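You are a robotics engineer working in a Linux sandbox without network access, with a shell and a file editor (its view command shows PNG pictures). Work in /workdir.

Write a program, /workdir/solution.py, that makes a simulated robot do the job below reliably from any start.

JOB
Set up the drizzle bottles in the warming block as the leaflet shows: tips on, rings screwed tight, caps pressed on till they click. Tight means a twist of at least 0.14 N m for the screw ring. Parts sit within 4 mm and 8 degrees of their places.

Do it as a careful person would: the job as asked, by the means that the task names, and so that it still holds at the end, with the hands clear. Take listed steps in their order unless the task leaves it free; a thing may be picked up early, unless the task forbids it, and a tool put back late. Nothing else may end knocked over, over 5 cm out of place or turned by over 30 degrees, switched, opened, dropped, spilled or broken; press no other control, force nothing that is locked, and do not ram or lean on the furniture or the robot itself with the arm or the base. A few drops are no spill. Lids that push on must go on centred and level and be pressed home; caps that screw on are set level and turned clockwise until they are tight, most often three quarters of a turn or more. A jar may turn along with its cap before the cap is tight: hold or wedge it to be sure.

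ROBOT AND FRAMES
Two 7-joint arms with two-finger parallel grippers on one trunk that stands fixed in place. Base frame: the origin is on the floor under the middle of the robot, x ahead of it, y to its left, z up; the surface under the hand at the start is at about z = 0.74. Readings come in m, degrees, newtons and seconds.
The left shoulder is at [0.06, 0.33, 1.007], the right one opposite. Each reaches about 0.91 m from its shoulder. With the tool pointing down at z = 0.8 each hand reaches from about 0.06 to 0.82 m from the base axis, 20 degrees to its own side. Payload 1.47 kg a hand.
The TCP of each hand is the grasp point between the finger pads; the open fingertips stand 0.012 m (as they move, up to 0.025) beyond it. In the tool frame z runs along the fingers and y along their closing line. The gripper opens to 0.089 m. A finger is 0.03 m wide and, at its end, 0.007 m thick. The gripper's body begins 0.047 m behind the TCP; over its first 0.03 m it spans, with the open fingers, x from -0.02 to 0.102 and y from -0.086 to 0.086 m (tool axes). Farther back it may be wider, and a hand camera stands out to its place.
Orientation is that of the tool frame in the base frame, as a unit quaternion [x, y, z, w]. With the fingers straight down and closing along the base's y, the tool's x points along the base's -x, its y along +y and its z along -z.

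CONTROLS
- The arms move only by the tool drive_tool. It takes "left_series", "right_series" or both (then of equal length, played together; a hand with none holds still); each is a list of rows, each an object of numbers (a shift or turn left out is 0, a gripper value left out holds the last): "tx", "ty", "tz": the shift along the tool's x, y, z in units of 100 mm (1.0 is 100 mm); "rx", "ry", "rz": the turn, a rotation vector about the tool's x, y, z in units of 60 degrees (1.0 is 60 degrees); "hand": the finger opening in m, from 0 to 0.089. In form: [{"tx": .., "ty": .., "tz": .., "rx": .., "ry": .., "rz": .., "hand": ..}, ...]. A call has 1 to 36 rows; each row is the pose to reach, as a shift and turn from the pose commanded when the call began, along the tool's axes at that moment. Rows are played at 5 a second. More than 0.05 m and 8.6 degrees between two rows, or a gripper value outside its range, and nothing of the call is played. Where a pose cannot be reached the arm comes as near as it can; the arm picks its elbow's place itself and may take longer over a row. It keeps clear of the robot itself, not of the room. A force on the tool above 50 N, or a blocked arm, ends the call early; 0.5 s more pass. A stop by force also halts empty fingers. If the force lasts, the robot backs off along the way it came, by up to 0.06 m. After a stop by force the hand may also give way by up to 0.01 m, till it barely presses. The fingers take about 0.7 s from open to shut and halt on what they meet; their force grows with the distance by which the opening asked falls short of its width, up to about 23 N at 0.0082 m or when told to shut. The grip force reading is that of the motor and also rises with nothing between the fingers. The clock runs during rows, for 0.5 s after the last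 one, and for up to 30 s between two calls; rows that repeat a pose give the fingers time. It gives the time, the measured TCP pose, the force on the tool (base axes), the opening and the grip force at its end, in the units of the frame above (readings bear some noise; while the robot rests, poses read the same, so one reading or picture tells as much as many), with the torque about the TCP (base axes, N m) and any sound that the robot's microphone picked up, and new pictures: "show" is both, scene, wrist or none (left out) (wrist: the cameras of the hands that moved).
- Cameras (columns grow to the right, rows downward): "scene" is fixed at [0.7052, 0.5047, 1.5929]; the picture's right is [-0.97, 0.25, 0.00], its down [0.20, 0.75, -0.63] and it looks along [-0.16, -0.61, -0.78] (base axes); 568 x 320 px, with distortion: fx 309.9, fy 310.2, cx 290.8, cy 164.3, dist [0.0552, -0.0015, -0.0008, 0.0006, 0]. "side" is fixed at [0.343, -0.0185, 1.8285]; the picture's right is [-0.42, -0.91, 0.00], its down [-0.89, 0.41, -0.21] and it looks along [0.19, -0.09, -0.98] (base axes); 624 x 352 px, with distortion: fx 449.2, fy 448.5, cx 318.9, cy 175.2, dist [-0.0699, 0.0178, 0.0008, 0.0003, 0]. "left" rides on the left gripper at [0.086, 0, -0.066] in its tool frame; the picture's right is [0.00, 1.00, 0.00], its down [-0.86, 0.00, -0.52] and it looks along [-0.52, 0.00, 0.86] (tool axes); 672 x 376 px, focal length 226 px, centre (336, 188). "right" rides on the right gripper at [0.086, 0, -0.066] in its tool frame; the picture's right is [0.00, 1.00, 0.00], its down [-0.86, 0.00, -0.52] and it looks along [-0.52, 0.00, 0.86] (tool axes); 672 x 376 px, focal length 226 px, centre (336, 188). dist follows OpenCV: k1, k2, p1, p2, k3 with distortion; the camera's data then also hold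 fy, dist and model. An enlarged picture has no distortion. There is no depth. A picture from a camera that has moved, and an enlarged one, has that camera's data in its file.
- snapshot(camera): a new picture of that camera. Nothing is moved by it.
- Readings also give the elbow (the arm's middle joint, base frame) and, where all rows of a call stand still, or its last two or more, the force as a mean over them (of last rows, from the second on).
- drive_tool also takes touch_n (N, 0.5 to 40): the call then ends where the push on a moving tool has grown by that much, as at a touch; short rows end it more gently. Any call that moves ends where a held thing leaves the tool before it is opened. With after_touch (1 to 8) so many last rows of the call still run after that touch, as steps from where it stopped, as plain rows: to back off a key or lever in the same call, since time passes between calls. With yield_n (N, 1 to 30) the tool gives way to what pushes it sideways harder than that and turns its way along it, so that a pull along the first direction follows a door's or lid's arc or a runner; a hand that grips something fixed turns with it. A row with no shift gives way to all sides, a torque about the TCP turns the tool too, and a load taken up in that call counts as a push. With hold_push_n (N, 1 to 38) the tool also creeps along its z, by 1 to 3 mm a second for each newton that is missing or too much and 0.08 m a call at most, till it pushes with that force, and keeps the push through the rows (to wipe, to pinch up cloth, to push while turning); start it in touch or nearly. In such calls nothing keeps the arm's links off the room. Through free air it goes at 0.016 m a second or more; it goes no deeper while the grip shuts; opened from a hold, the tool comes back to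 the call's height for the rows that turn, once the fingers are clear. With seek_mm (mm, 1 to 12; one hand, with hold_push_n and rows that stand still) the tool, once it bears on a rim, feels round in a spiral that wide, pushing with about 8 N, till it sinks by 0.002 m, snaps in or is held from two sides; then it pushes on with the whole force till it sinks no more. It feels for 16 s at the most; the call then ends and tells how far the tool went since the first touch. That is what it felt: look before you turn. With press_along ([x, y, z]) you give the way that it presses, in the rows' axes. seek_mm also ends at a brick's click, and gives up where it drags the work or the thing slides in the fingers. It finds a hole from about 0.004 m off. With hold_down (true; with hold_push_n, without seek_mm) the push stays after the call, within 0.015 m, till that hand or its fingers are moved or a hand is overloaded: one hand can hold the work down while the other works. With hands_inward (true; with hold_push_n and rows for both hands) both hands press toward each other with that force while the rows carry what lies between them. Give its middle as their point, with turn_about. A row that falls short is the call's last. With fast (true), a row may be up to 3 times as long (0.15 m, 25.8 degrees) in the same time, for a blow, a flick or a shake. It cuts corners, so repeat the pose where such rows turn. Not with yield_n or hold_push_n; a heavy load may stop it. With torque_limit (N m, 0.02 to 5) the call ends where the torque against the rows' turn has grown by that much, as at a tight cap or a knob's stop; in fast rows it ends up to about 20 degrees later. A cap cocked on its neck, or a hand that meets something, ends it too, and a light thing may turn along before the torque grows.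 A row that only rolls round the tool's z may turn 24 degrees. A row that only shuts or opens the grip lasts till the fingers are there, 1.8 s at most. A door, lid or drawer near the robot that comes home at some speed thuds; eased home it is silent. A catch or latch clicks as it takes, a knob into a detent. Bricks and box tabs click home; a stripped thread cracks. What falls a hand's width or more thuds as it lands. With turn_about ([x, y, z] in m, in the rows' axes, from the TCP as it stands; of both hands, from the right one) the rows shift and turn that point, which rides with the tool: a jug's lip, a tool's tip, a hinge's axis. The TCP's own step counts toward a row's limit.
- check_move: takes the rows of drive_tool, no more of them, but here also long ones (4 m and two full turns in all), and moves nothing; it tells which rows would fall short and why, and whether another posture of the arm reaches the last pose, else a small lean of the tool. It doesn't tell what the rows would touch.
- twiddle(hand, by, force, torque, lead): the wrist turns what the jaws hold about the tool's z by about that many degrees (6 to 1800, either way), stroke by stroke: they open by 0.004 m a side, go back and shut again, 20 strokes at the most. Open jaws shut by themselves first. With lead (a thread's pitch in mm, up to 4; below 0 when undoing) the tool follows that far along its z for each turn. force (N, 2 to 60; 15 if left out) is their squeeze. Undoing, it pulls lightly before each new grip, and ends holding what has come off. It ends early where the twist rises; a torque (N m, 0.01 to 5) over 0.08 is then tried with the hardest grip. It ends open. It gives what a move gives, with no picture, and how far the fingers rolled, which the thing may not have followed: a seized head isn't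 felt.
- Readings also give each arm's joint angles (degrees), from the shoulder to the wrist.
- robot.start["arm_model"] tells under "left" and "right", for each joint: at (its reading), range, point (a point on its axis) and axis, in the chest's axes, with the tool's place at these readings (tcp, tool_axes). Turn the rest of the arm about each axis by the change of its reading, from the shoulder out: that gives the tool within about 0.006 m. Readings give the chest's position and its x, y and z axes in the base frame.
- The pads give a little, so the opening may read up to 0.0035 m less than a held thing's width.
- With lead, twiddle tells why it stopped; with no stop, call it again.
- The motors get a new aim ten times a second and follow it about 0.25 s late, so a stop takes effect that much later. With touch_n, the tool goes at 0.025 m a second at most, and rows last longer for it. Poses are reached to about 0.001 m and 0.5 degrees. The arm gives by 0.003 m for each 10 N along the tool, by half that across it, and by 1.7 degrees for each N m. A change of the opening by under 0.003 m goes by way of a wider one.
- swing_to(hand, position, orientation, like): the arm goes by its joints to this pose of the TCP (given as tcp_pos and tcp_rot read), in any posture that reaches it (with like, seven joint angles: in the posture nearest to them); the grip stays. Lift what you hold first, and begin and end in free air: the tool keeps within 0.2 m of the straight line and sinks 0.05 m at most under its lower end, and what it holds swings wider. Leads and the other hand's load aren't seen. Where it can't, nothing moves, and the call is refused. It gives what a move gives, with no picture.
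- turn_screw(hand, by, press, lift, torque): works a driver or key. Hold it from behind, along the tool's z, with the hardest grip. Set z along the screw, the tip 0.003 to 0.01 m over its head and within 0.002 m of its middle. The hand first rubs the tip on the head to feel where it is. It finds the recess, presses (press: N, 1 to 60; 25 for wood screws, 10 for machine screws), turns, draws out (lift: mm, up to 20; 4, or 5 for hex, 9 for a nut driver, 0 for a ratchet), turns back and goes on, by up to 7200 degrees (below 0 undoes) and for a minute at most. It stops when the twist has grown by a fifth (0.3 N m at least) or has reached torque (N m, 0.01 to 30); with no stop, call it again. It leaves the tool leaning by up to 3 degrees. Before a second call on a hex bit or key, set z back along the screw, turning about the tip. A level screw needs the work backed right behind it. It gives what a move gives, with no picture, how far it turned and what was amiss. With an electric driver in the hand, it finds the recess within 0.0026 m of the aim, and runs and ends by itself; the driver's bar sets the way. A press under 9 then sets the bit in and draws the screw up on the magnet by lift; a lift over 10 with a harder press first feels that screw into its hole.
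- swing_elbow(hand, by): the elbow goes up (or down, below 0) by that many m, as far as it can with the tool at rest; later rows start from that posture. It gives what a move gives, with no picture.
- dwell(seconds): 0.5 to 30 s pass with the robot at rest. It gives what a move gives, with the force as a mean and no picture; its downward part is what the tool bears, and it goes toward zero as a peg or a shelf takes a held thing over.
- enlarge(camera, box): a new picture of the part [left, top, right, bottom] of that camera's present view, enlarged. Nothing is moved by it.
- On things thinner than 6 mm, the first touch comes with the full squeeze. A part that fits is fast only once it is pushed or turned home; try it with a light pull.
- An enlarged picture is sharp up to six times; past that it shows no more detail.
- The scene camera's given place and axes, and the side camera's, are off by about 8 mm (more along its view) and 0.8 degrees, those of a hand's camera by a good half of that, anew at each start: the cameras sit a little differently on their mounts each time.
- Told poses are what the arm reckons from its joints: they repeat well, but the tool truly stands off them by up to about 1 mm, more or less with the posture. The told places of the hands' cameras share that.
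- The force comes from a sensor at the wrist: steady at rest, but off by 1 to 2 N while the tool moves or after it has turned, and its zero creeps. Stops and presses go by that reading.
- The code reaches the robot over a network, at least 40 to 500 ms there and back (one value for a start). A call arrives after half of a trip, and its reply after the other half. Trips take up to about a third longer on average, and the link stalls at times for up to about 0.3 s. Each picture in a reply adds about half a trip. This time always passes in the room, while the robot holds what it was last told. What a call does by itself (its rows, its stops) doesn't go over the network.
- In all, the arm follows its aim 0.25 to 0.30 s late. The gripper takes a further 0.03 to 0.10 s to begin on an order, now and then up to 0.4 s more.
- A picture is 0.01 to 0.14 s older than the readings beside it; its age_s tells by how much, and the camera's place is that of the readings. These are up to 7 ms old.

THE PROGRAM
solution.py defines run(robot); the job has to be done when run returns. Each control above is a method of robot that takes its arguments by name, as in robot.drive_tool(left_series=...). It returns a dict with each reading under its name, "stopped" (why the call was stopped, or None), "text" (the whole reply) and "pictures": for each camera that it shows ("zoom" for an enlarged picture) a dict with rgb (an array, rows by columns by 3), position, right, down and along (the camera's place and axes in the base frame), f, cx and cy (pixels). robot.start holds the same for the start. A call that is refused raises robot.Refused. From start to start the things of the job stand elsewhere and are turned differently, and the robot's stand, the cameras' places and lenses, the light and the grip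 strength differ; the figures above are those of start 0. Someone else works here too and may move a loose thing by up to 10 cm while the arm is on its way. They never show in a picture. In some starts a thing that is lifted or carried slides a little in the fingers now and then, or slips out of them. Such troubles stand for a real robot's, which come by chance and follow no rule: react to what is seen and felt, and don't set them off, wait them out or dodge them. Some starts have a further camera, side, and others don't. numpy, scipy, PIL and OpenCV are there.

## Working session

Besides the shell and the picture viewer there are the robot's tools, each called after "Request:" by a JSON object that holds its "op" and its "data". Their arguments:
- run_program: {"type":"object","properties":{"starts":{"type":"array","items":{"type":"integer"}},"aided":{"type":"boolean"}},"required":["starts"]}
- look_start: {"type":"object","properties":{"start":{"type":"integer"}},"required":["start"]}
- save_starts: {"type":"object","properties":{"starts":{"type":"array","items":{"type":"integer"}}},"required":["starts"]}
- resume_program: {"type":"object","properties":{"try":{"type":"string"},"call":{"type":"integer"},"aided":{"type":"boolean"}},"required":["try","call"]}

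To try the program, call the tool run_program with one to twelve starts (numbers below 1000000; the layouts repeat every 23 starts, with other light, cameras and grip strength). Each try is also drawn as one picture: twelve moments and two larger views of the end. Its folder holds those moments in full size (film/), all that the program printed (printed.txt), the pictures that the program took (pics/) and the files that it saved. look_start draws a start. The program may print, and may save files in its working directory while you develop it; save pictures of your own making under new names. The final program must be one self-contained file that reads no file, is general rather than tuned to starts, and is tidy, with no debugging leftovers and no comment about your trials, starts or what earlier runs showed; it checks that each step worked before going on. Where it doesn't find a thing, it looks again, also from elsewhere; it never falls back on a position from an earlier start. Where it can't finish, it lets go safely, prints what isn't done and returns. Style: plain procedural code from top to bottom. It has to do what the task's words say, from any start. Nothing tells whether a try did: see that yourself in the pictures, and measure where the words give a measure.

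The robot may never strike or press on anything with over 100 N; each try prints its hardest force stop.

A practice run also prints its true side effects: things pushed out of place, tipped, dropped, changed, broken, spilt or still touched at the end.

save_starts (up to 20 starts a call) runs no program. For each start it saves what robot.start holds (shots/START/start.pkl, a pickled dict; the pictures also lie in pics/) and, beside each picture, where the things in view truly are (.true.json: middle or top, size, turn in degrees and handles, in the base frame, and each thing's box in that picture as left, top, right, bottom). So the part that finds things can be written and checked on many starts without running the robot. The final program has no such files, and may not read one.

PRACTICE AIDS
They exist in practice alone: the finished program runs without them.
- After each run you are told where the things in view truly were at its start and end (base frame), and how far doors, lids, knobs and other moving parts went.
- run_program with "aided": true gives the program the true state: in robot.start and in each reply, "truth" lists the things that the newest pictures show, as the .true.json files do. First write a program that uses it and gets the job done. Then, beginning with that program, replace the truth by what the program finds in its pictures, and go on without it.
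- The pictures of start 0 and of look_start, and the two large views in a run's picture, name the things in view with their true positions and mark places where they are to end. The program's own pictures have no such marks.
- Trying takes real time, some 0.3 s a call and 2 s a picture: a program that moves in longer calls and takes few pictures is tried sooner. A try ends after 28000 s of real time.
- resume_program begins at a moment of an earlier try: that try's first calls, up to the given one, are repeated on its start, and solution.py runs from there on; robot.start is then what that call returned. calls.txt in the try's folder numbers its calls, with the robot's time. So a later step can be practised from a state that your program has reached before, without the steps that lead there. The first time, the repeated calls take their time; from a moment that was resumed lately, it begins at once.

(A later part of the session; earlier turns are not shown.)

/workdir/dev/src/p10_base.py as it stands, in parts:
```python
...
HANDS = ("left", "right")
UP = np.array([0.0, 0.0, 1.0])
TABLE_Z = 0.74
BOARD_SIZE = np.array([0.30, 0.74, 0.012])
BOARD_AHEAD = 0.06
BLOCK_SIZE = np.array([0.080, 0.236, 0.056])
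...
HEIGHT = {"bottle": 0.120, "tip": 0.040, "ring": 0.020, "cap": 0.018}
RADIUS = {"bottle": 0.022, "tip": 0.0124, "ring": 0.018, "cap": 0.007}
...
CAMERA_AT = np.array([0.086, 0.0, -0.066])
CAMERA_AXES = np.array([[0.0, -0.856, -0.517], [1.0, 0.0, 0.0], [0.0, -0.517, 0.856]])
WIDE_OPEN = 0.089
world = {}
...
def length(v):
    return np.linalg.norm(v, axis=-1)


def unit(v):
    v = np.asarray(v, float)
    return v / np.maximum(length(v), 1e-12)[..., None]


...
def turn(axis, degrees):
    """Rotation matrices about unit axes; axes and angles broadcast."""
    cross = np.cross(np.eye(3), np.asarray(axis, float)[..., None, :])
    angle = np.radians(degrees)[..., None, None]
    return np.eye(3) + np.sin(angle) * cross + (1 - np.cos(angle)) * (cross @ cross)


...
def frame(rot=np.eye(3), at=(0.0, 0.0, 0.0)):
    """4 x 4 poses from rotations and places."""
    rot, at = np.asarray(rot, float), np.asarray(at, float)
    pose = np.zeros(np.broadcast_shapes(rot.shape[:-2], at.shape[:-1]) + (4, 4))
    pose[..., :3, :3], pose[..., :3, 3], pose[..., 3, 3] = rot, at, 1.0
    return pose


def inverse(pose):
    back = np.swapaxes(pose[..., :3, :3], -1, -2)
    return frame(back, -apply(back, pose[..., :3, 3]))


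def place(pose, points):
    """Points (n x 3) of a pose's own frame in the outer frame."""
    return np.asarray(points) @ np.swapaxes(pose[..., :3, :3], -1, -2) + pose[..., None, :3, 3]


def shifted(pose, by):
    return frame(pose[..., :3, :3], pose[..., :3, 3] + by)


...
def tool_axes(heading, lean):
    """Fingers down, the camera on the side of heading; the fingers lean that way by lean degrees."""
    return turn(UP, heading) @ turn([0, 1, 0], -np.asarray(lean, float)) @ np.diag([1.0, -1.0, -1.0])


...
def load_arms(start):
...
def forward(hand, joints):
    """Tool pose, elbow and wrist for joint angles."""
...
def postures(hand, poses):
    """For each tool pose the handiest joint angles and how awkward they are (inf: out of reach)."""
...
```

```bash
cd /workdir/dev; cat > src/p30_motion.py <<'E'


# ---------------------------------------------------------------------------------------------
# Keeping clear of things
# ---------------------------------------------------------------------------------------------
def fingertip(opening):
    """How far the fingertips stand beyond the TCP."""
    return np.interp(opening, [0.0, 0.02, 0.036, 0.05, 0.07, WIDE_OPEN], [0.025, 0.0253, 0.0246, 0.023, 0.0187, 0.012])


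def gripper_balls(opening, margin=0.004):
    """The gripper as balls (x, y, z, radius) in the tool frame; all but the fingers with a margin."""
    end, pad = fingertip(opening), opening / 2
    balls = []
    for side in (-1, 1):
        for x in (-0.012, -0.004, 0.004, 0.012):
            balls += [(x, side * (pad + 0.0035), end - back, 0.0035) for back in (0.0035, 0.010)]
        for x in (-0.009, 0.0, 0.009):
            balls += [(x, side * (pad + 0.007), end - back, 0.007) for back in (0.018, 0.028, 0.038, 0.048)]
        balls += [(0, side * (pad + out), end - back, 0.012 + margin)
                  for out, back in ((0.018, 0.055), (0.030, 0.064), (0.042, 0.068))]
        balls += [(0, side * 0.026, z, 0.028 + margin) for z in (-0.074, -0.10, -0.13)]
        balls += [(x, side * y, -0.056, 0.01 + margin) for x in (-0.016, 0.016) for y in (0.012, 0.038)]
        balls += [(-0.044, side * 0.009, z, 0.015 + margin) for z in (-0.093, -0.11)]
    balls += [(0.092, 0, -0.076, 0.023 + margin), (0.055, 0, -0.108, 0.012 + margin)]
    balls += [(0, 0, z, radius + margin) for z, radius in ((-0.16, 0.04), (-0.2, 0.046), (-0.245, 0.052))]
    return np.array(balls)


def part_balls(kind):
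    """A part as balls in its own frame."""
    radius = RADIUS[kind]
    if kind == "bottle":
        return np.array([(0, 0, z, r) for z, r in ((0.022, radius), (0.06, radius), (0.106, 0.014))])
    return np.array([(0, 0, HEIGHT[kind] / 2, max(radius, HEIGHT[kind] / 2))])


def part_boxes(part):
    """A part as boxes (pose, half sizes)."""
    kind, radius = part["kind"], RADIUS[part["kind"]]
    layers = {"bottle": [(radius, 0.0, 0.088), (0.013, 0.088, 0.120)],
              "tip": [(0.0115, 0.0, 0.02), (0.007, 0.02, 0.04)]}.get(kind, [(radius * 0.93, 0.0, HEIGHT[kind])])
    return [(part["pose"] @ frame(at=[0, 0, (low + high) / 2]), [r, r, (high - low) / 2]) for r, low, high in layers]


def board_pose():
    return world["block"] @ frame(at=[BOARD_AHEAD, 0, -BLOCK_SIZE[2] - BOARD_SIZE[2] / 2])


def block_box():
    return world["block"] @ frame(at=[0, 0, -BLOCK_SIZE[2] / 2]), BLOCK_SIZE / 2


def obstacles(without=()):
    """Table, board, block and parts as boxes, with keep-out zones for the leaflet and the side wall."""
    board = board_pose()
    boxes = [(board @ frame(at=[0, 0, -0.106]), [1.0, 1.5, 0.1]), (board, BOARD_SIZE / 2), block_box(),
             (board @ frame(turn([0, 1, 0], 18), [0.335, 0, 0.11]), [0.075, 0.45, 0.17]),
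             (board @ frame(at=[0, -0.86, 0.3]), [1.0, 0.2, 0.6])]
    for part in world["parts"]:
        if not any(part is other for other in without):
            boxes += part_boxes(part)
    return boxes


def clearance(poses, balls, boxes):
    """For each pose, the least gap between its balls and the boxes."""
    points = place(poses, balls[:, :3])
    least = np.full(points.shape[:-2], np.inf)
    for pose, half in boxes:
        beyond = np.abs((points - pose[:3, 3]) @ pose[:3, :3]) - half
        gap = length(np.maximum(beyond, 0)) + np.minimum(beyond.max(-1), 0) - balls[:, 3]
        least = np.minimum(least, gap.min(-1))
    return least


def arm_clearance(hand, joints, boxes):
    _, elbow, wrist = forward(hand, joints)
    along = np.stack([elbow + share * (wrist - elbow) for share in (0.0, 0.33, 0.66, 1.0)], -2)
    return clearance(frame(at=along), np.array([[0, 0, 0, 0.068]]), boxes).min(-1)


# ---------------------------------------------------------------------------------------------
# Moving
# ---------------------------------------------------------------------------------------------
def note(reply):
    world["reading"] = reply
    return reply


def tool_pose(hand):
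    reading = world["reading"]
    return frame(Rotation.from_quat(reading[hand + "_tcp_rot"]).as_matrix(), reading[hand + "_tcp_pos"])


def opening_of(hand):
    return world["reading"][hand + "_opening"]


def joints_of(hand):
    return np.array(world["reading"][hand + "_joint angles"], float)


def drive(robot, hand, rows, **options):
    return note(robot.drive_tool(**{hand + "_series": rows}, **options))


def glide(robot, hand, target, step=0.03, opening=None, **options):
    """Moves the tool straight to target."""
    change = inverse(tool_pose(hand)) @ target
    twist = Rotation.from_matrix(change[:3, :3]).as_rotvec(degrees=True)
    count = min(35, 1 + int(max(length(change[:3, 3]) / step, length(twist) / 6.0)))
    whole = np.r_[change[:3, 3] * 10, twist / 60]
    rows = [dict(zip(("tx", "ty", "tz", "rx", "ry", "rz"), (whole * (k + 1) / count).tolist())) for k in range(count)]
    if opening is not None:
        rows[0]["hand"] = float(opening)
    return drive(robot, hand, rows, **options)


def set_opening(robot, hand, opening):
    return drive(robot, hand, [{"hand": float(min(opening, WIDE_OPEN))}])


def swing(robot, hand, joints, pose):
    note(robot.swing_to(hand=hand, position=pose[:3, 3].tolist(), like=joints.tolist(),
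                        orientation=Rotation.from_matrix(pose[:3, :3]).as_quat().tolist()))


def carried_balls(hand):
    """The gripper and what it holds."""
    balls = gripper_balls(opening_of(hand))
    held = world["held"].get(hand)
    if held is not None:
        load = part_balls(held["kind"])
        balls = np.vstack([balls, np.c_[place(held["grip"], load[:, :3]), load[:, 3]]])
    return balls


def raised(hand, pose):
    """Joint angles for the tool high above pose, drawn toward the shoulder as far as the reach demands."""
    inward = unit((world["arms"][hand]["point"][0] - pose[:3, 3]) * [1, 1, 0])
    rise = max(0.0, world["block"][2, 3] + 0.27 - pose[2, 3])
    pulls = np.array([0.0, 0.04, 0.08, 0.13, 0.2])
    joints, cost = postures(hand, shifted(pose, rise * UP + pulls[:, None] * inward))
    return [joints[np.argmin(cost + 5 * pulls)]] if np.isfinite(cost.min()) else []


def travel(robot, hand, target, joints=None):
    """Takes the tool through free air to target, by the joints, on a way that is clear of the known things."""
    if joints is None:
        joints = postures(hand, target[None])[0][0]
    start, boxes, balls = joints_of(hand), obstacles([world["held"].get(hand)]), carried_balls(hand)
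    above_start, above_end = raised(hand, tool_pose(hand)), raised(hand, target)
    middle = [postures(hand, rest_pose(hand, ahead=0.42, aside=0.25)[None])[0][0]]
    ways = [[], above_start, above_end, above_start + above_end, above_start + middle + above_end]
    shares = np.linspace(0, 1, 30)[:, None]
    worth = []
    for vias in ways:
        stops = [start] + vias + [joints]
        path = np.vstack([a + shares * (b - a) for a, b in zip(stops, stops[1:])])
        poses = forward(hand, path)[0]
        gap = np.minimum(clearance(poses, balls, boxes), arm_clearance(hand, path, boxes))
        wanted = np.minimum(0.03, np.minimum(gap[0] + 0.2 * length(poses[:, :3, 3] - poses[0, :3, 3]),
                                             gap[-1] + 0.2 * length(poses[:, :3, 3] - poses[-1, :3, 3])) - 0.003)
        worth.append(min(0.0, np.min(gap - wanted)))
        if worth[-1] == 0.0:
            break
    stops = [start] + ways[int(np.argmax(worth))] + [joints]
    legs = []
    for a, b in zip(stops, stops[1:]):
        count = 1 + int(np.max(np.abs(b - a) / [45, 45, 45, 45, 90, 60, 200]))
        legs += [a + (b - a) * (k + 1) / count for k in range(count)]
    for leg in legs[:-1]:
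        swing(robot, hand, leg, forward(hand, leg)[0])
    swing(robot, hand, joints, target)


def rest_pose(hand, ahead=0.28, aside=0.38):
    side = 1 if hand == "left" else -1
    return frame(tool_axes(0.0, 0.0), [ahead, side * aside, TABLE_Z + 0.36])
E
cat > dbg.py <<'E'

# ======== development hooks
import pickle, time
np.set_printoptions(precision=4,suppress=True,linewidth=170)
def dump(name,obj):
    pickle.dump(obj,open(name+'.pkl','wb'))
def pack(p):
    q=dict(p); q['rgb']=cv2.imencode('.png',p['rgb'])[1]; return q
E
cat src/p10_base.py src/p30_motion.py dbg.py > ../solution.py; cat >> ../solution.py <<'E'
def run(robot):
    note(robot.start); load_arms(robot.start)
    T=robot.start['truth']
    b=[t for t in T if t['name']=='warming block'][0]
    world.update(block=frame(at=np.array(b['centre'])+[0,0,0.028]),parts=[],held={})
    out=[]
    def shot(hand,tag,box):
        r=note(robot.enlarge(camera=hand,box=box)) if False else robot.enlarge(camera=hand,box=box)
        out.append(dict(tag=tag,hand=hand,pic=pack(r['pictures']['zoom']),tool=tool_pose(hand),opening=opening_of(hand),truth=r.get('truth'),joints=joints_of(hand)))
        print(tag,hand,tool_pose(hand)[:3,3],joints_of(hand),world['reading']['clock'],[k for k in r][:6])
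    for hand in HANDS: travel(robot,hand,rest_pose(hand))
    bx,by,bz=world['block'][:3,3]
    for hand,s in (('left',1),('right',-1)):
        for x,y in ((-0.08,0.30),(0.07,0.26),(0.05,-0.02),(-0.10,0.02)):
            R=tool_axes(0,17)
            travel(robot,hand,frame(R,np.array([bx+x,by+s*y,1.19])-R@CAMERA_AT))
            shot(hand,'survey',[126,0,546,235])
        sh=world['arms'][hand]['point'][0]
        az=np.degrees(np.arctan2(by-sh[1],bx-sh[0]))
        for hd,lean in ((az,25),(az+115,0),(az-115,0),(az,-10)):
            R=tool_axes(hd,lean)
            ray=unit(R@CAMERA_AXES@[0,-0.25,1])
            travel(robot,hand,frame(R,np.array([bx,by,bz])-ray*0.30-R@CAMERA_AT))
            shot(hand,'cal',[126,0,546,235])
        travel(robot,hand,rest_pose(hand))
    dump('data',out)
E
```

```text
(no output)
```

Request:
{"op": "run_program", "data": {"starts": [0,8,9,11], "aided": true}}

```text
start 0: the program crashed; ended at 31 s after 22 calls; force stops 0; side effects: none; picture: runs/008_start0/film.png
truly, at the start (base frame, m): drizzle bottle middle [0.714, -0.063, 0.812], turned -139.0 degrees; piping tip middle [0.621, -0.296, 0.772], turned -59.0 degrees; drizzle bottle middle [0.657, 0.222, 0.812], turned -175.0 degrees; piping tip middle [0.657, -0.057, 0.772], turned -174.0 degrees; drizzle bottle middle [0.433, 0.214, 0.8], turned -107.0 degrees; piping tip middle [0.643, -0.015, 0.772], turned 80.0 degrees; screw ring middle [0.465, -0.386, 0.756], turned 96.0 degrees; tip cap middle [0.652, -0.171, 0.761], turned 104.0 degrees; screw ring middle [0.441, -0.208, 0.75], turned -7.0 degrees; tip cap middle [0.442, -0.334, 0.749], turned -121.0 degrees; screw ring middle [0.522, -0.405, 0.756], turned -11.0 degrees; tip cap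 middle [0.496, -0.282, 0.761], turned 47.0 degrees; warming block middle [0.565, -0.02, 0.78], turned -90.0 degrees; drizzle set parts board middle [0.625, -0.02, 0.746], turned -90.0 degrees
truly, at the end (base frame, m): drizzle bottle middle [0.714, -0.063, 0.812], turned -139.0 degrees; piping tip middle [0.621, -0.296, 0.772], turned -59.0 degrees; drizzle bottle middle [0.657, 0.222, 0.812], turned -175.0 degrees; piping tip middle [0.657, -0.057, 0.772], turned -174.0 degrees; drizzle bottle middle [0.433, 0.214, 0.8], turned -107.0 degrees; piping tip middle [0.643, -0.015, 0.772], turned 80.0 degrees; screw ring middle [0.465, -0.386, 0.756], turned 96.0 degrees; tip cap middle [0.652, -0.171, 0.761], turned 104.0 degrees; screw ring middle [0.441, -0.208, 0.75], turned -7.0 degrees; tip cap middle [0.442, -0.334, 0.749], turned -121.0 degrees; screw ring middle [0.522, -0.405, 0.756], turned -11.0 degrees; tip cap middle [0.496, -0.282, 0.761], turned 47.0 degrees
survey left [0.4222 0.2794 1.1016] [  8.5 -35.4   0.8 131.6  -2.5  67.2   9.8] 9.8 ['stopped', 'text', '1.60 times; it has an f, cx and cy of its own', 'truth', 'pictures']
survey left [0.5721 0.24   1.1019] [-17.9  -5.9  27.6 105.8  -0.4  62.7  10.4] 11.5 ['stopped', 'text', '1.60 times; it has an f, cx and cy of its own', 'truth', 'pictures']
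survey left [ 0.5514 -0.0409  1.1013] [ 32.7  17.9  10.5  76.6 -14.9  73.7  45. ] 14.4 ['stopped', 'text', '1.60 times; it has an f, cx and cy of its own', 'truth', 'pictures']
survey left [0.4016 0.0002 1.1017] [ 26.5 -11.   20.9 109.9  -8.9  68.8  49.9] 16.1 ['stopped', 'text', '1.60 times; it has an f, cx and cy of its own', 'truth', 'pictures']
cal left [0.49   0.032  1.0088] [ 32.5  -7.5   2.2 127.5   0.7  34.8  -0.6] 18.2 ['stopped', 'text', '1.60 times; it has an f, cx and cy of its own', 'truth', 'pictures']
cal left [ 0.5658 -0.0175  1.0292] [ 34.9  29.3  -0.5  67.1   0.1  83.7 114.8] 22.3 ['stopped', 'text', '1.60 times; it has an f, cx and cy of its own', 'truth', 'pictures']
cal left [ 0.563  -0.0208  1.0291] [  33.5   29.     2.    67.6   -0.9   83.4 -114.5] 28.7 ['stopped', 'text', '1.60 times; it has an f, cx and cy of its own', 'truth', 'pictures']
Traceback (most recent call last):
  File "solution.py", line 393, in run
    travel(robot,hand,frame(R,np.array([bx,by,bz])-ray*0.30-R@CAMERA_AT))
    ~~~~~~^^^^^^^^^^^^^^^^^^^^^^^^^^^^^^^^^^^^^^^^^^^^^^^^^^^^^^^^^^^^^^^
  File "solution.py", line 357, in travel
    swing(robot, hand, joints, target)
    ~~~~~^^^^^^^^^^^^^^^^^^^^^^^^^^^^^
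  File "solution.py", line 307, in swing
    note(robot.swing_to(hand=hand, position=pose[:3, 3].tolist(), like=joints.tolist(),
         ~~~~~~~~~~~~~~^^^^^^^^^^^^^^^^^^^^^^^^^^^^^^^^^^^^^^^^^^^^^^^^^^^^^^^^^^^^^^^^
Refused: it found no way there; nothing moved

start 8: the program crashed; ended at 37 s after 22 calls; force stops 0; side effects: none; picture: runs/008_start8/film.png
truly, at the start (base frame, m): drizzle bottle middle [0.599, 0.26, 0.812], turned 14.0 degrees; piping tip middle [0.539, 0.114, 0.748], turned 65.0 degrees; drizzle bottle middle [0.819, 0.103, 0.812], turned -15.0 degrees; piping tip middle [0.523, -0.09, 0.76], turned -82.0 degrees; drizzle bottle middle [0.812, 0.276, 0.812], turned 29.0 degrees; piping tip middle [0.521, -0.152, 0.76], turned 111.0 degrees; screw ring middle [0.578, -0.163, 0.762], turned 3.0 degrees; tip cap middle [0.524, 0.138, 0.749], turned -10.0 degrees; screw ring middle [0.856, -0.225, 0.762], turned 24.0 degrees; tip cap middle [0.57, -0.3, 0.749], turned -178.0 degrees; screw ring middle [0.714, -0.214, 0.762], turned -143.0 degrees; tip cap middle [0.692, -0.303, 0.747], turned -178.0 degrees; warming block middle [0.665, 0.08, 0.78], turned -90.0 degrees
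truly, at the end (base frame, m): drizzle bottle middle [0.599, 0.26, 0.812], turned 14.0 degrees; piping tip middle [0.539, 0.114, 0.748], turned 65.0 degrees; drizzle bottle middle [0.819, 0.103, 0.812], turned -15.0 degrees; piping tip middle [0.523, -0.09, 0.76], turned -82.0 degrees; drizzle bottle middle [0.812, 0.276, 0.812], turned 29.0 degrees; piping tip middle [0.521, -0.152, 0.76], turned 111.0 degrees; screw ring middle [0.578, -0.163, 0.762], turned 3.0 degrees; tip cap middle [0.524, 0.138, 0.749], turned -10.0 degrees; screw ring middle [0.856, -0.225, 0.762], turned 24.0 degrees; tip cap middle [0.57, -0.3, 0.749], turned -178.0 degrees; screw ring middle [0.714, -0.214, 0.762], turned -143.0 degrees; tip cap middle [0.692, -0.303, 0.747], turned -178.0 degrees
survey left [0.522  0.3801 1.102 ] [  4.4 -15.9  -9.9 116.1  -1.2  63.2  -5.3] 10.6 ['stopped', 'text', '1.60 times; it has an f, cx and cy of its own', 'truth', 'pictures']
survey left [0.6715 0.3399 1.1018] [-6.2 13.2  6.  83.8 -1.2 66.1 -0.3] 13.7 ['stopped', 'text', '1.60 times; it has an f, cx and cy of its own', 'truth', 'pictures']
survey left [0.6522 0.0609 1.1022] [ 22.3  24.    6.8  68.2 -11.2  73.   30.2] 16.4 ['stopped', 'text', '1.60 times; it has an f, cx and cy of its own', 'truth', 'pictures']
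survey left [0.5026 0.0999 1.1014] [  0.5  -9.2  28.1 108.6  -4.3  64.6  30.2] 19.4 ['stopped', 'text', '1.60 times; it has an f, cx and cy of its own', 'truth', 'pictures']
cal left [0.5805 0.1148 1.009 ] [ 19.6   0.2   2.9 119.   -0.1  35.9   0.4] 22.3 ['stopped', 'text', '1.60 times; it has an f, cx and cy of its own', 'truth', 'pictures']
cal left [0.6647 0.0816 1.0288] [ 23.   43.3  -1.5  44.3   1.   92.5 114.7] 27.3 ['stopped', 'text', '1.60 times; it has an f, cx and cy of its own', 'truth', 'pictures']
cal left [0.6633 0.0781 1.0288] [  21.6   42.9    2.3   45.    -1.4   92.  -114.2] 34.2 ['stopped', 'text', '1.60 times; it has an f, cx and cy of its own', 'truth', 'pictures']
Traceback (most recent call last):
  File "solution.py", line 393, in run
    travel(robot,hand,frame(R,np.array([bx,by,bz])-ray*0.30-R@CAMERA_AT))
    ~~~~~~^^^^^^^^^^^^^^^^^^^^^^^^^^^^^^^^^^^^^^^^^^^^^^^^^^^^^^^^^^^^^^^
  File "solution.py", line 357, in travel
    swing(robot, hand, joints, target)
    ~~~~~^^^^^^^^^^^^^^^^^^^^^^^^^^^^^
  File "solution.py", line 307, in swing
    note(robot.swing_to(hand=hand, position=pose[:3, 3].tolist(), like=joints.tolist(),
         ~~~~~~~~~~~~~~^^^^^^^^^^^^^^^^^^^^^^^^^^^^^^^^^^^^^^^^^^^^^^^^^^^^^^^^^^^^^^^^
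Refused: it found no way there; nothing moved

start 9: the program crashed; ended at 33 s after 24 calls; force stops 0; side effects: none; picture: runs/008_start9/film.png
truly, at the start (base frame, m): drizzle bottle middle [0.62, 0.447, 0.762], turned 16.0 degrees; piping tip middle [0.651, -0.289, 0.772], turned -72.0 degrees; drizzle bottle middle [0.369, 0.17, 0.762], turned 171.0 degrees; piping tip middle [0.712, -0.412, 0.76], turned -57.0 degrees; drizzle bottle middle [0.381, 0.285, 0.762], turned 74.0 degrees; piping tip middle [0.728, -0.32, 0.772], turned -133.0 degrees; screw ring middle [0.663, -0.344, 0.762], turned -80.0 degrees; tip cap middle [0.749, 0.045, 0.761], turned 125.0 degrees; screw ring middle [0.477, -0.403, 0.756], turned 31.0 degrees; tip cap middle [0.67, 0.017, 0.761], turned 78.0 degrees; screw ring middle [0.484, -0.119, 0.762], turned 167.0 degrees; tip cap middle [0.624, -0.153, 0.761], turned 90.0 degrees; warming block middle [0.565, -0.02, 0.78], turned -90.0 degrees; drizzle set parts board middle [0.625, -0.02, 0.746], turned -90.0 degrees
truly, at the end (base frame, m): drizzle bottle middle [0.62, 0.447, 0.762], turned 16.0 degrees; piping tip middle [0.651, -0.289, 0.772], turned -72.0 degrees; drizzle bottle middle [0.369, 0.17, 0.762], turned 171.0 degrees; piping tip middle [0.712, -0.412, 0.76], turned -57.0 degrees; drizzle bottle middle [0.381, 0.285, 0.762], turned 74.0 degrees; piping tip middle [0.728, -0.32, 0.772], turned -133.0 degrees; screw ring middle [0.663, -0.344, 0.762], turned -80.0 degrees; tip cap middle [0.749, 0.045, 0.761], turned 125.0 degrees; screw ring middle [0.477, -0.403, 0.756], turned 31.0 degrees; tip cap middle [0.67, 0.017, 0.761], turned 78.0 degrees; screw ring middle [0.484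, -0.119, 0.762], turned 167.0 degrees; tip cap middle [0.624, -0.153, 0.761], turned 90.0 degrees
survey left [0.4222 0.2796 1.102 ] [  8.4 -35.3   0.8 131.5  -2.4  67.2   9.8] 10.8 ['stopped', 'text', '1.60 times; it has an f, cx and cy of its own', 'truth', 'pictures']
survey left [0.5725 0.2397 1.1014] [-15.3  -5.8  25.1 106.1  -0.4  62.5  10.2] 12.4 ['stopped', 'text', '1.60 times; it has an f, cx and cy of its own', 'truth', 'pictures']
survey left [ 0.5521 -0.0396  1.102 ] [ 32.6  17.9  10.6  76.5 -15.   73.9  45. ] 16.0 ['stopped', 'text', '1.60 times; it has an f, cx and cy of its own', 'truth', 'pictures']
survey left [ 0.402  -0.0009  1.1016] [ 26.9 -10.5  20.8 109.4  -9.4  69.3  50.2] 18.4 ['stopped', 'text', '1.60 times; it has an f, cx and cy of its own', 'truth', 'pictures']
cal left [0.4906 0.0318 1.0085] [ 32.   -7.2   2.7 127.2   0.6  35.   -0.3] 20.4 ['stopped', 'text', '1.60 times; it has an f, cx and cy of its own', 'truth', 'pictures']
cal left [ 0.5653 -0.018   1.0295] [ 34.5  29.2  -0.1  67.2   0.3  83.6 114.7] 25.1 ['stopped', 'text', '1.60 times; it has an f, cx and cy of its own', 'truth', 'pictures']
cal left [ 0.563  -0.0209  1.0293] [  33.3   29.2    2.4   67.3   -1.2   83.6 -114.3] 31.3 ['stopped', 'text', '1.60 times; it has an f, cx and cy of its own', 'truth', 'pictures']
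Traceback (most recent call last):
  File "solution.py", line 393, in run
    travel(robot,hand,frame(R,np.array([bx,by,bz])-ray*0.30-R@CAMERA_AT))
    ~~~~~~^^^^^^^^^^^^^^^^^^^^^^^^^^^^^^^^^^^^^^^^^^^^^^^^^^^^^^^^^^^^^^^
  File "solution.py", line 357, in travel
    swing(robot, hand, joints, target)
    ~~~~~^^^^^^^^^^^^^^^^^^^^^^^^^^^^^
  File "solution.py", line 307, in swing
    note(robot.swing_to(hand=hand, position=pose[:3, 3].tolist(), like=joints.tolist(),
         ~~~~~~~~~~~~~~^^^^^^^^^^^^^^^^^^^^^^^^^^^^^^^^^^^^^^^^^^^^^^^^^^^^^^^^^^^^^^^^
Refused: it found no way there; nothing moved

start 11: the program crashed; ended at 38 s after 24 calls; force stops 0; side effects: none; picture: runs/008_start11/film.png
truly, at the start (base frame, m): drizzle bottle middle [0.641, 0.299, 0.812], turned -101.0 degrees; piping tip middle [0.671, -0.107, 0.772], turned 48.0 degrees; drizzle bottle middle [0.396, 0.249, 0.762], turned -174.0 degrees; piping tip middle [0.723, -0.156, 0.772], turned -96.0 degrees; drizzle bottle middle [0.568, 0.205, 0.812], turned 158.0 degrees; piping tip middle [0.755, -0.081, 0.772], turned -114.0 degrees; screw ring middle [0.419, 0.086, 0.75], turned 26.0 degrees; tip cap middle [0.427, -0.192, 0.747], turned -112.0 degrees; screw ring middle [0.455, -0.274, 0.757], turned -90.0 degrees; tip cap middle [0.422, -0.035, 0.749], turned -37.0 degrees; screw ring middle [0.727, -0.345, 0.762], turned 170.0 degrees; tip cap middle [0.727, -0.4, 0.749], turned 165.0 degrees; warming block middle [0.565, -0.02, 0.78], turned -90.0 degrees; drizzle set parts board middle [0.625, -0.02, 0.746], turned -90.0 degrees
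truly, at the end (base frame, m): drizzle bottle middle [0.641, 0.299, 0.812], turned -101.0 degrees; piping tip middle [0.671, -0.107, 0.772], turned 48.0 degrees; drizzle bottle middle [0.396, 0.249, 0.762], turned -174.0 degrees; piping tip middle [0.723, -0.156, 0.772], turned -96.0 degrees; drizzle bottle middle [0.568, 0.205, 0.812], turned 158.0 degrees; piping tip middle [0.755, -0.081, 0.772], turned -114.0 degrees; screw ring middle [0.419, 0.086, 0.75], turned 26.0 degrees; tip cap middle [0.427, -0.192, 0.747], turned -112.0 degrees; screw ring middle [0.455, -0.274, 0.757], turned -90.0 degrees; tip cap middle [0.422, -0.035, 0.749], turned -37.0 degrees; screw ring middle [0.727, -0.345, 0.762], turned 170.0 degrees; tip cap middle [0.727, -0.4, 0.749], turned 165.0 degrees
survey left [0.4224 0.2799 1.1016] [  8.4 -35.4   0.8 131.6  -2.5  67.1   9.7] 11.7 ['stopped', 'text', '1.60 times; it has an f, cx and cy of its own', 'truth', 'pictures']
survey left [0.5724 0.2403 1.102 ] [-18.1  -6.   27.7 105.9  -0.2  62.7  10.1] 14.1 ['stopped', 'text', '1.60 times; it has an f, cx and cy of its own', 'truth', 'pictures']
survey left [ 0.5527 -0.0399  1.1012] [ 33.4  18.    9.5  76.4 -14.8  73.7  45. ] 17.7 ['stopped', 'text', '1.60 times; it has an f, cx and cy of its own', 'truth', 'pictures']
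survey left [0.4016 0.0005 1.1021] [ 26.3 -11.1  21.1 109.9  -9.1  68.9  49.8] 20.0 ['stopped', 'text', '1.60 times; it has an f, cx and cy of its own', 'truth', 'pictures']
cal left [0.4901 0.0322 1.0088] [ 31.5  -7.4   3.1 127.5   0.8  34.8  -0.5] 22.5 ['stopped', 'text', '1.60 times; it has an f, cx and cy of its own', 'truth', 'pictures']
cal left [ 0.5656 -0.0178  1.0293] [ 34.4  29.1   0.2  67.3  -0.1  83.5 114.8] 27.6 ['stopped', 'text', '1.60 times; it has an f, cx and cy of its own', 'truth', 'pictures']
cal left [ 0.5634 -0.0209  1.0287] [  33.2   29.     2.5   67.6   -1.3   83.3 -114. ] 34.7 ['stopped', 'text', '1.60 times; it has an f, cx and cy of its own', 'truth', 'pictures']
Traceback (most recent call last):
  File "solution.py", line 393, in run
    travel(robot,hand,frame(R,np.array([bx,by,bz])-ray*0.30-R@CAMERA_AT))
    ~~~~~~^^^^^^^^^^^^^^^^^^^^^^^^^^^^^^^^^^^^^^^^^^^^^^^^^^^^^^^^^^^^^^^
  File "solution.py", line 357, in travel
    swing(robot, hand, joints, target)
    ~~~~~^^^^^^^^^^^^^^^^^^^^^^^^^^^^^
  File "solution.py", line 307, in swing
    note(robot.swing_to(hand=hand, position=pose[:3, 3].tolist(), like=joints.tolist(),
         ~~~~~~~~~~~~~~^^^^^^^^^^^^^^^^^^^^^^^^^^^^^^^^^^^^^^^^^^^^^^^^^^^^^^^^^^^^^^^^
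Refused: it found no way there; nothing moved
```

```bash
cd /workdir; ls -l --time-style=full-iso solution.py; ls -ld --time-style=full-iso runs/0*
```

```text
-rw-r--r-- 1 agent agent 17737 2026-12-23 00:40:10.111099551 +0000 solution.py
drwxr-xr-x 4 agent agent 4096 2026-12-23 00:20:38.003056712 +0000 runs/003_start0
drwxr-xr-x 4 agent agent 4096 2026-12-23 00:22:41.263061217 +0000 runs/004_start0
drwxr-xr-x 4 agent agent 4096 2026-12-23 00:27:51.123072542 +0000 runs/005_start0
drwxr-xr-x 4 agent agent 4096 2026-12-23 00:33:24.671084733 +0000 runs/006_start0
drwxr-xr-x 4 agent agent 4096 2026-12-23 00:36:36.359091739 +0000 runs/007_start0
drwxr-xr-x 4 agent agent 4096 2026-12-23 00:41:22.883102211 +0000 runs/008_start0
drwxr-xr-x 4 agent agent 4096 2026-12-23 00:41:32.639102568 +0000 runs/008_start11
drwxr-xr-x 4 agent agent 4096 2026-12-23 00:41:27.359102375 +0000 runs/008_start8
drwxr-xr-x 4 agent agent 4096 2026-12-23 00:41:23.943102250 +0000 runs/008_start9
```

```bash
cd /workdir/dev; cat >> dbg.py <<'E'
_LOG=open('log.txt','w')
def log(*a):
    print(*a,file=_LOG,flush=True)
E
cat src/p10_base.py src/p30_motion.py dbg.py > ../solution.py; cat >> ../solution.py <<'E'
def run(robot):
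    note(robot.start); load_arms(robot.start)
    T=robot.start['truth']
    b=[t for t in T if t['name']=='warming block'][0]
    world.update(block=frame(at=np.array(b['centre'])+[0,0,0.028]),parts=[],held={})
    out=[]
    def shot(hand,tag,box):
        r=robot.enlarge(camera=hand,box=box)
        out.append(dict(tag=tag,hand=hand,pic=pack(r['pictures']['zoom']),tool=tool_pose(hand),opening=opening_of(hand),truth=r.get('truth'),joints=joints_of(hand)))
        log(tag,hand,tool_pose(hand)[:3,3],joints_of(hand),world['reading']['clock'])
    def go(hand,pose):
        q,c=postures(hand,pose[None])
        if not np.isfinite(c[0]): log('unreachable',pose[:3,3]); return False
        try: travel(robot,hand,pose)
        except robot.Refused as e: log('refused',e); return False
        return True
    for hand in HANDS: travel(robot,hand,rest_pose(hand))
    bx,by,bz=world['block'][:3,3]
    for hand,s in (('left',1),('right',-1)):
        for x,y in ((-0.08,0.30),(0.09,0.28),(0.07,0.02),(-0.10,0.04)):
            R=tool_axes(0,17)
            if go(hand,frame(R,np.array([bx+x,by+s*y,1.19])-R@CAMERA_AT)): shot(hand,'survey',[126,0,546,235])
        sh=world['arms'][hand]['point'][0]
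        az=np.degrees(np.arctan2(by-sh[1],bx-sh[0]))
        for hd,lean in ((az+115,0),(az,0),(az,45),(az-115,0)):
            R=tool_axes(hd,lean)
            ray=unit(R@CAMERA_AXES@[0,-0.25,1])
            if go(hand,frame(R,np.array([bx,by+s*0.03,bz])-ray*0.26-R@CAMERA_AT)): shot(hand,'cal',[126,0,546,235])
        # close looks at parts
        for t in T:
            k=t['name'].split()[-1]
            if k not in HEIGHT: continue
            c=np.array(t['centre'])
            if (c[1]>by)!=(s>0): continue
            a=np.degrees(np.arctan2(c[1]-sh[1],c[0]-sh[0]))
            for hd,lean in ((a+50*np.sign(np.sin(t['yaw'])),0),(a,15),(a,30),(a,40)):
                R=tool_axes(hd,lean)
                P=frame(R,c-R[:,2]*(0.16 if k=='bottle' else 0.15))
                if go(hand,P):
                    cam=CAMERA_AXES.T@(R.T@(c-P[:3,3])-CAMERA_AT); f=robot.start['pictures'][hand]['f']
                    u,v=336+f*cam[0]/cam[2],188+f*cam[1]/cam[2]; r=f*(0.09 if k=='bottle' else 0.045)/cam[2]
                    shot(hand,'close',[int(u-r),int(v-r),int(u+r),int(v+r)]); out[-1]['thing']=t
                    break
        travel(robot,hand,rest_pose(hand))
    dump('data',dict(shots=out,truth=T,start={k:v for k,v in robot.start.items() if k!='pictures'}))
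E
```

```text
(no output)
```

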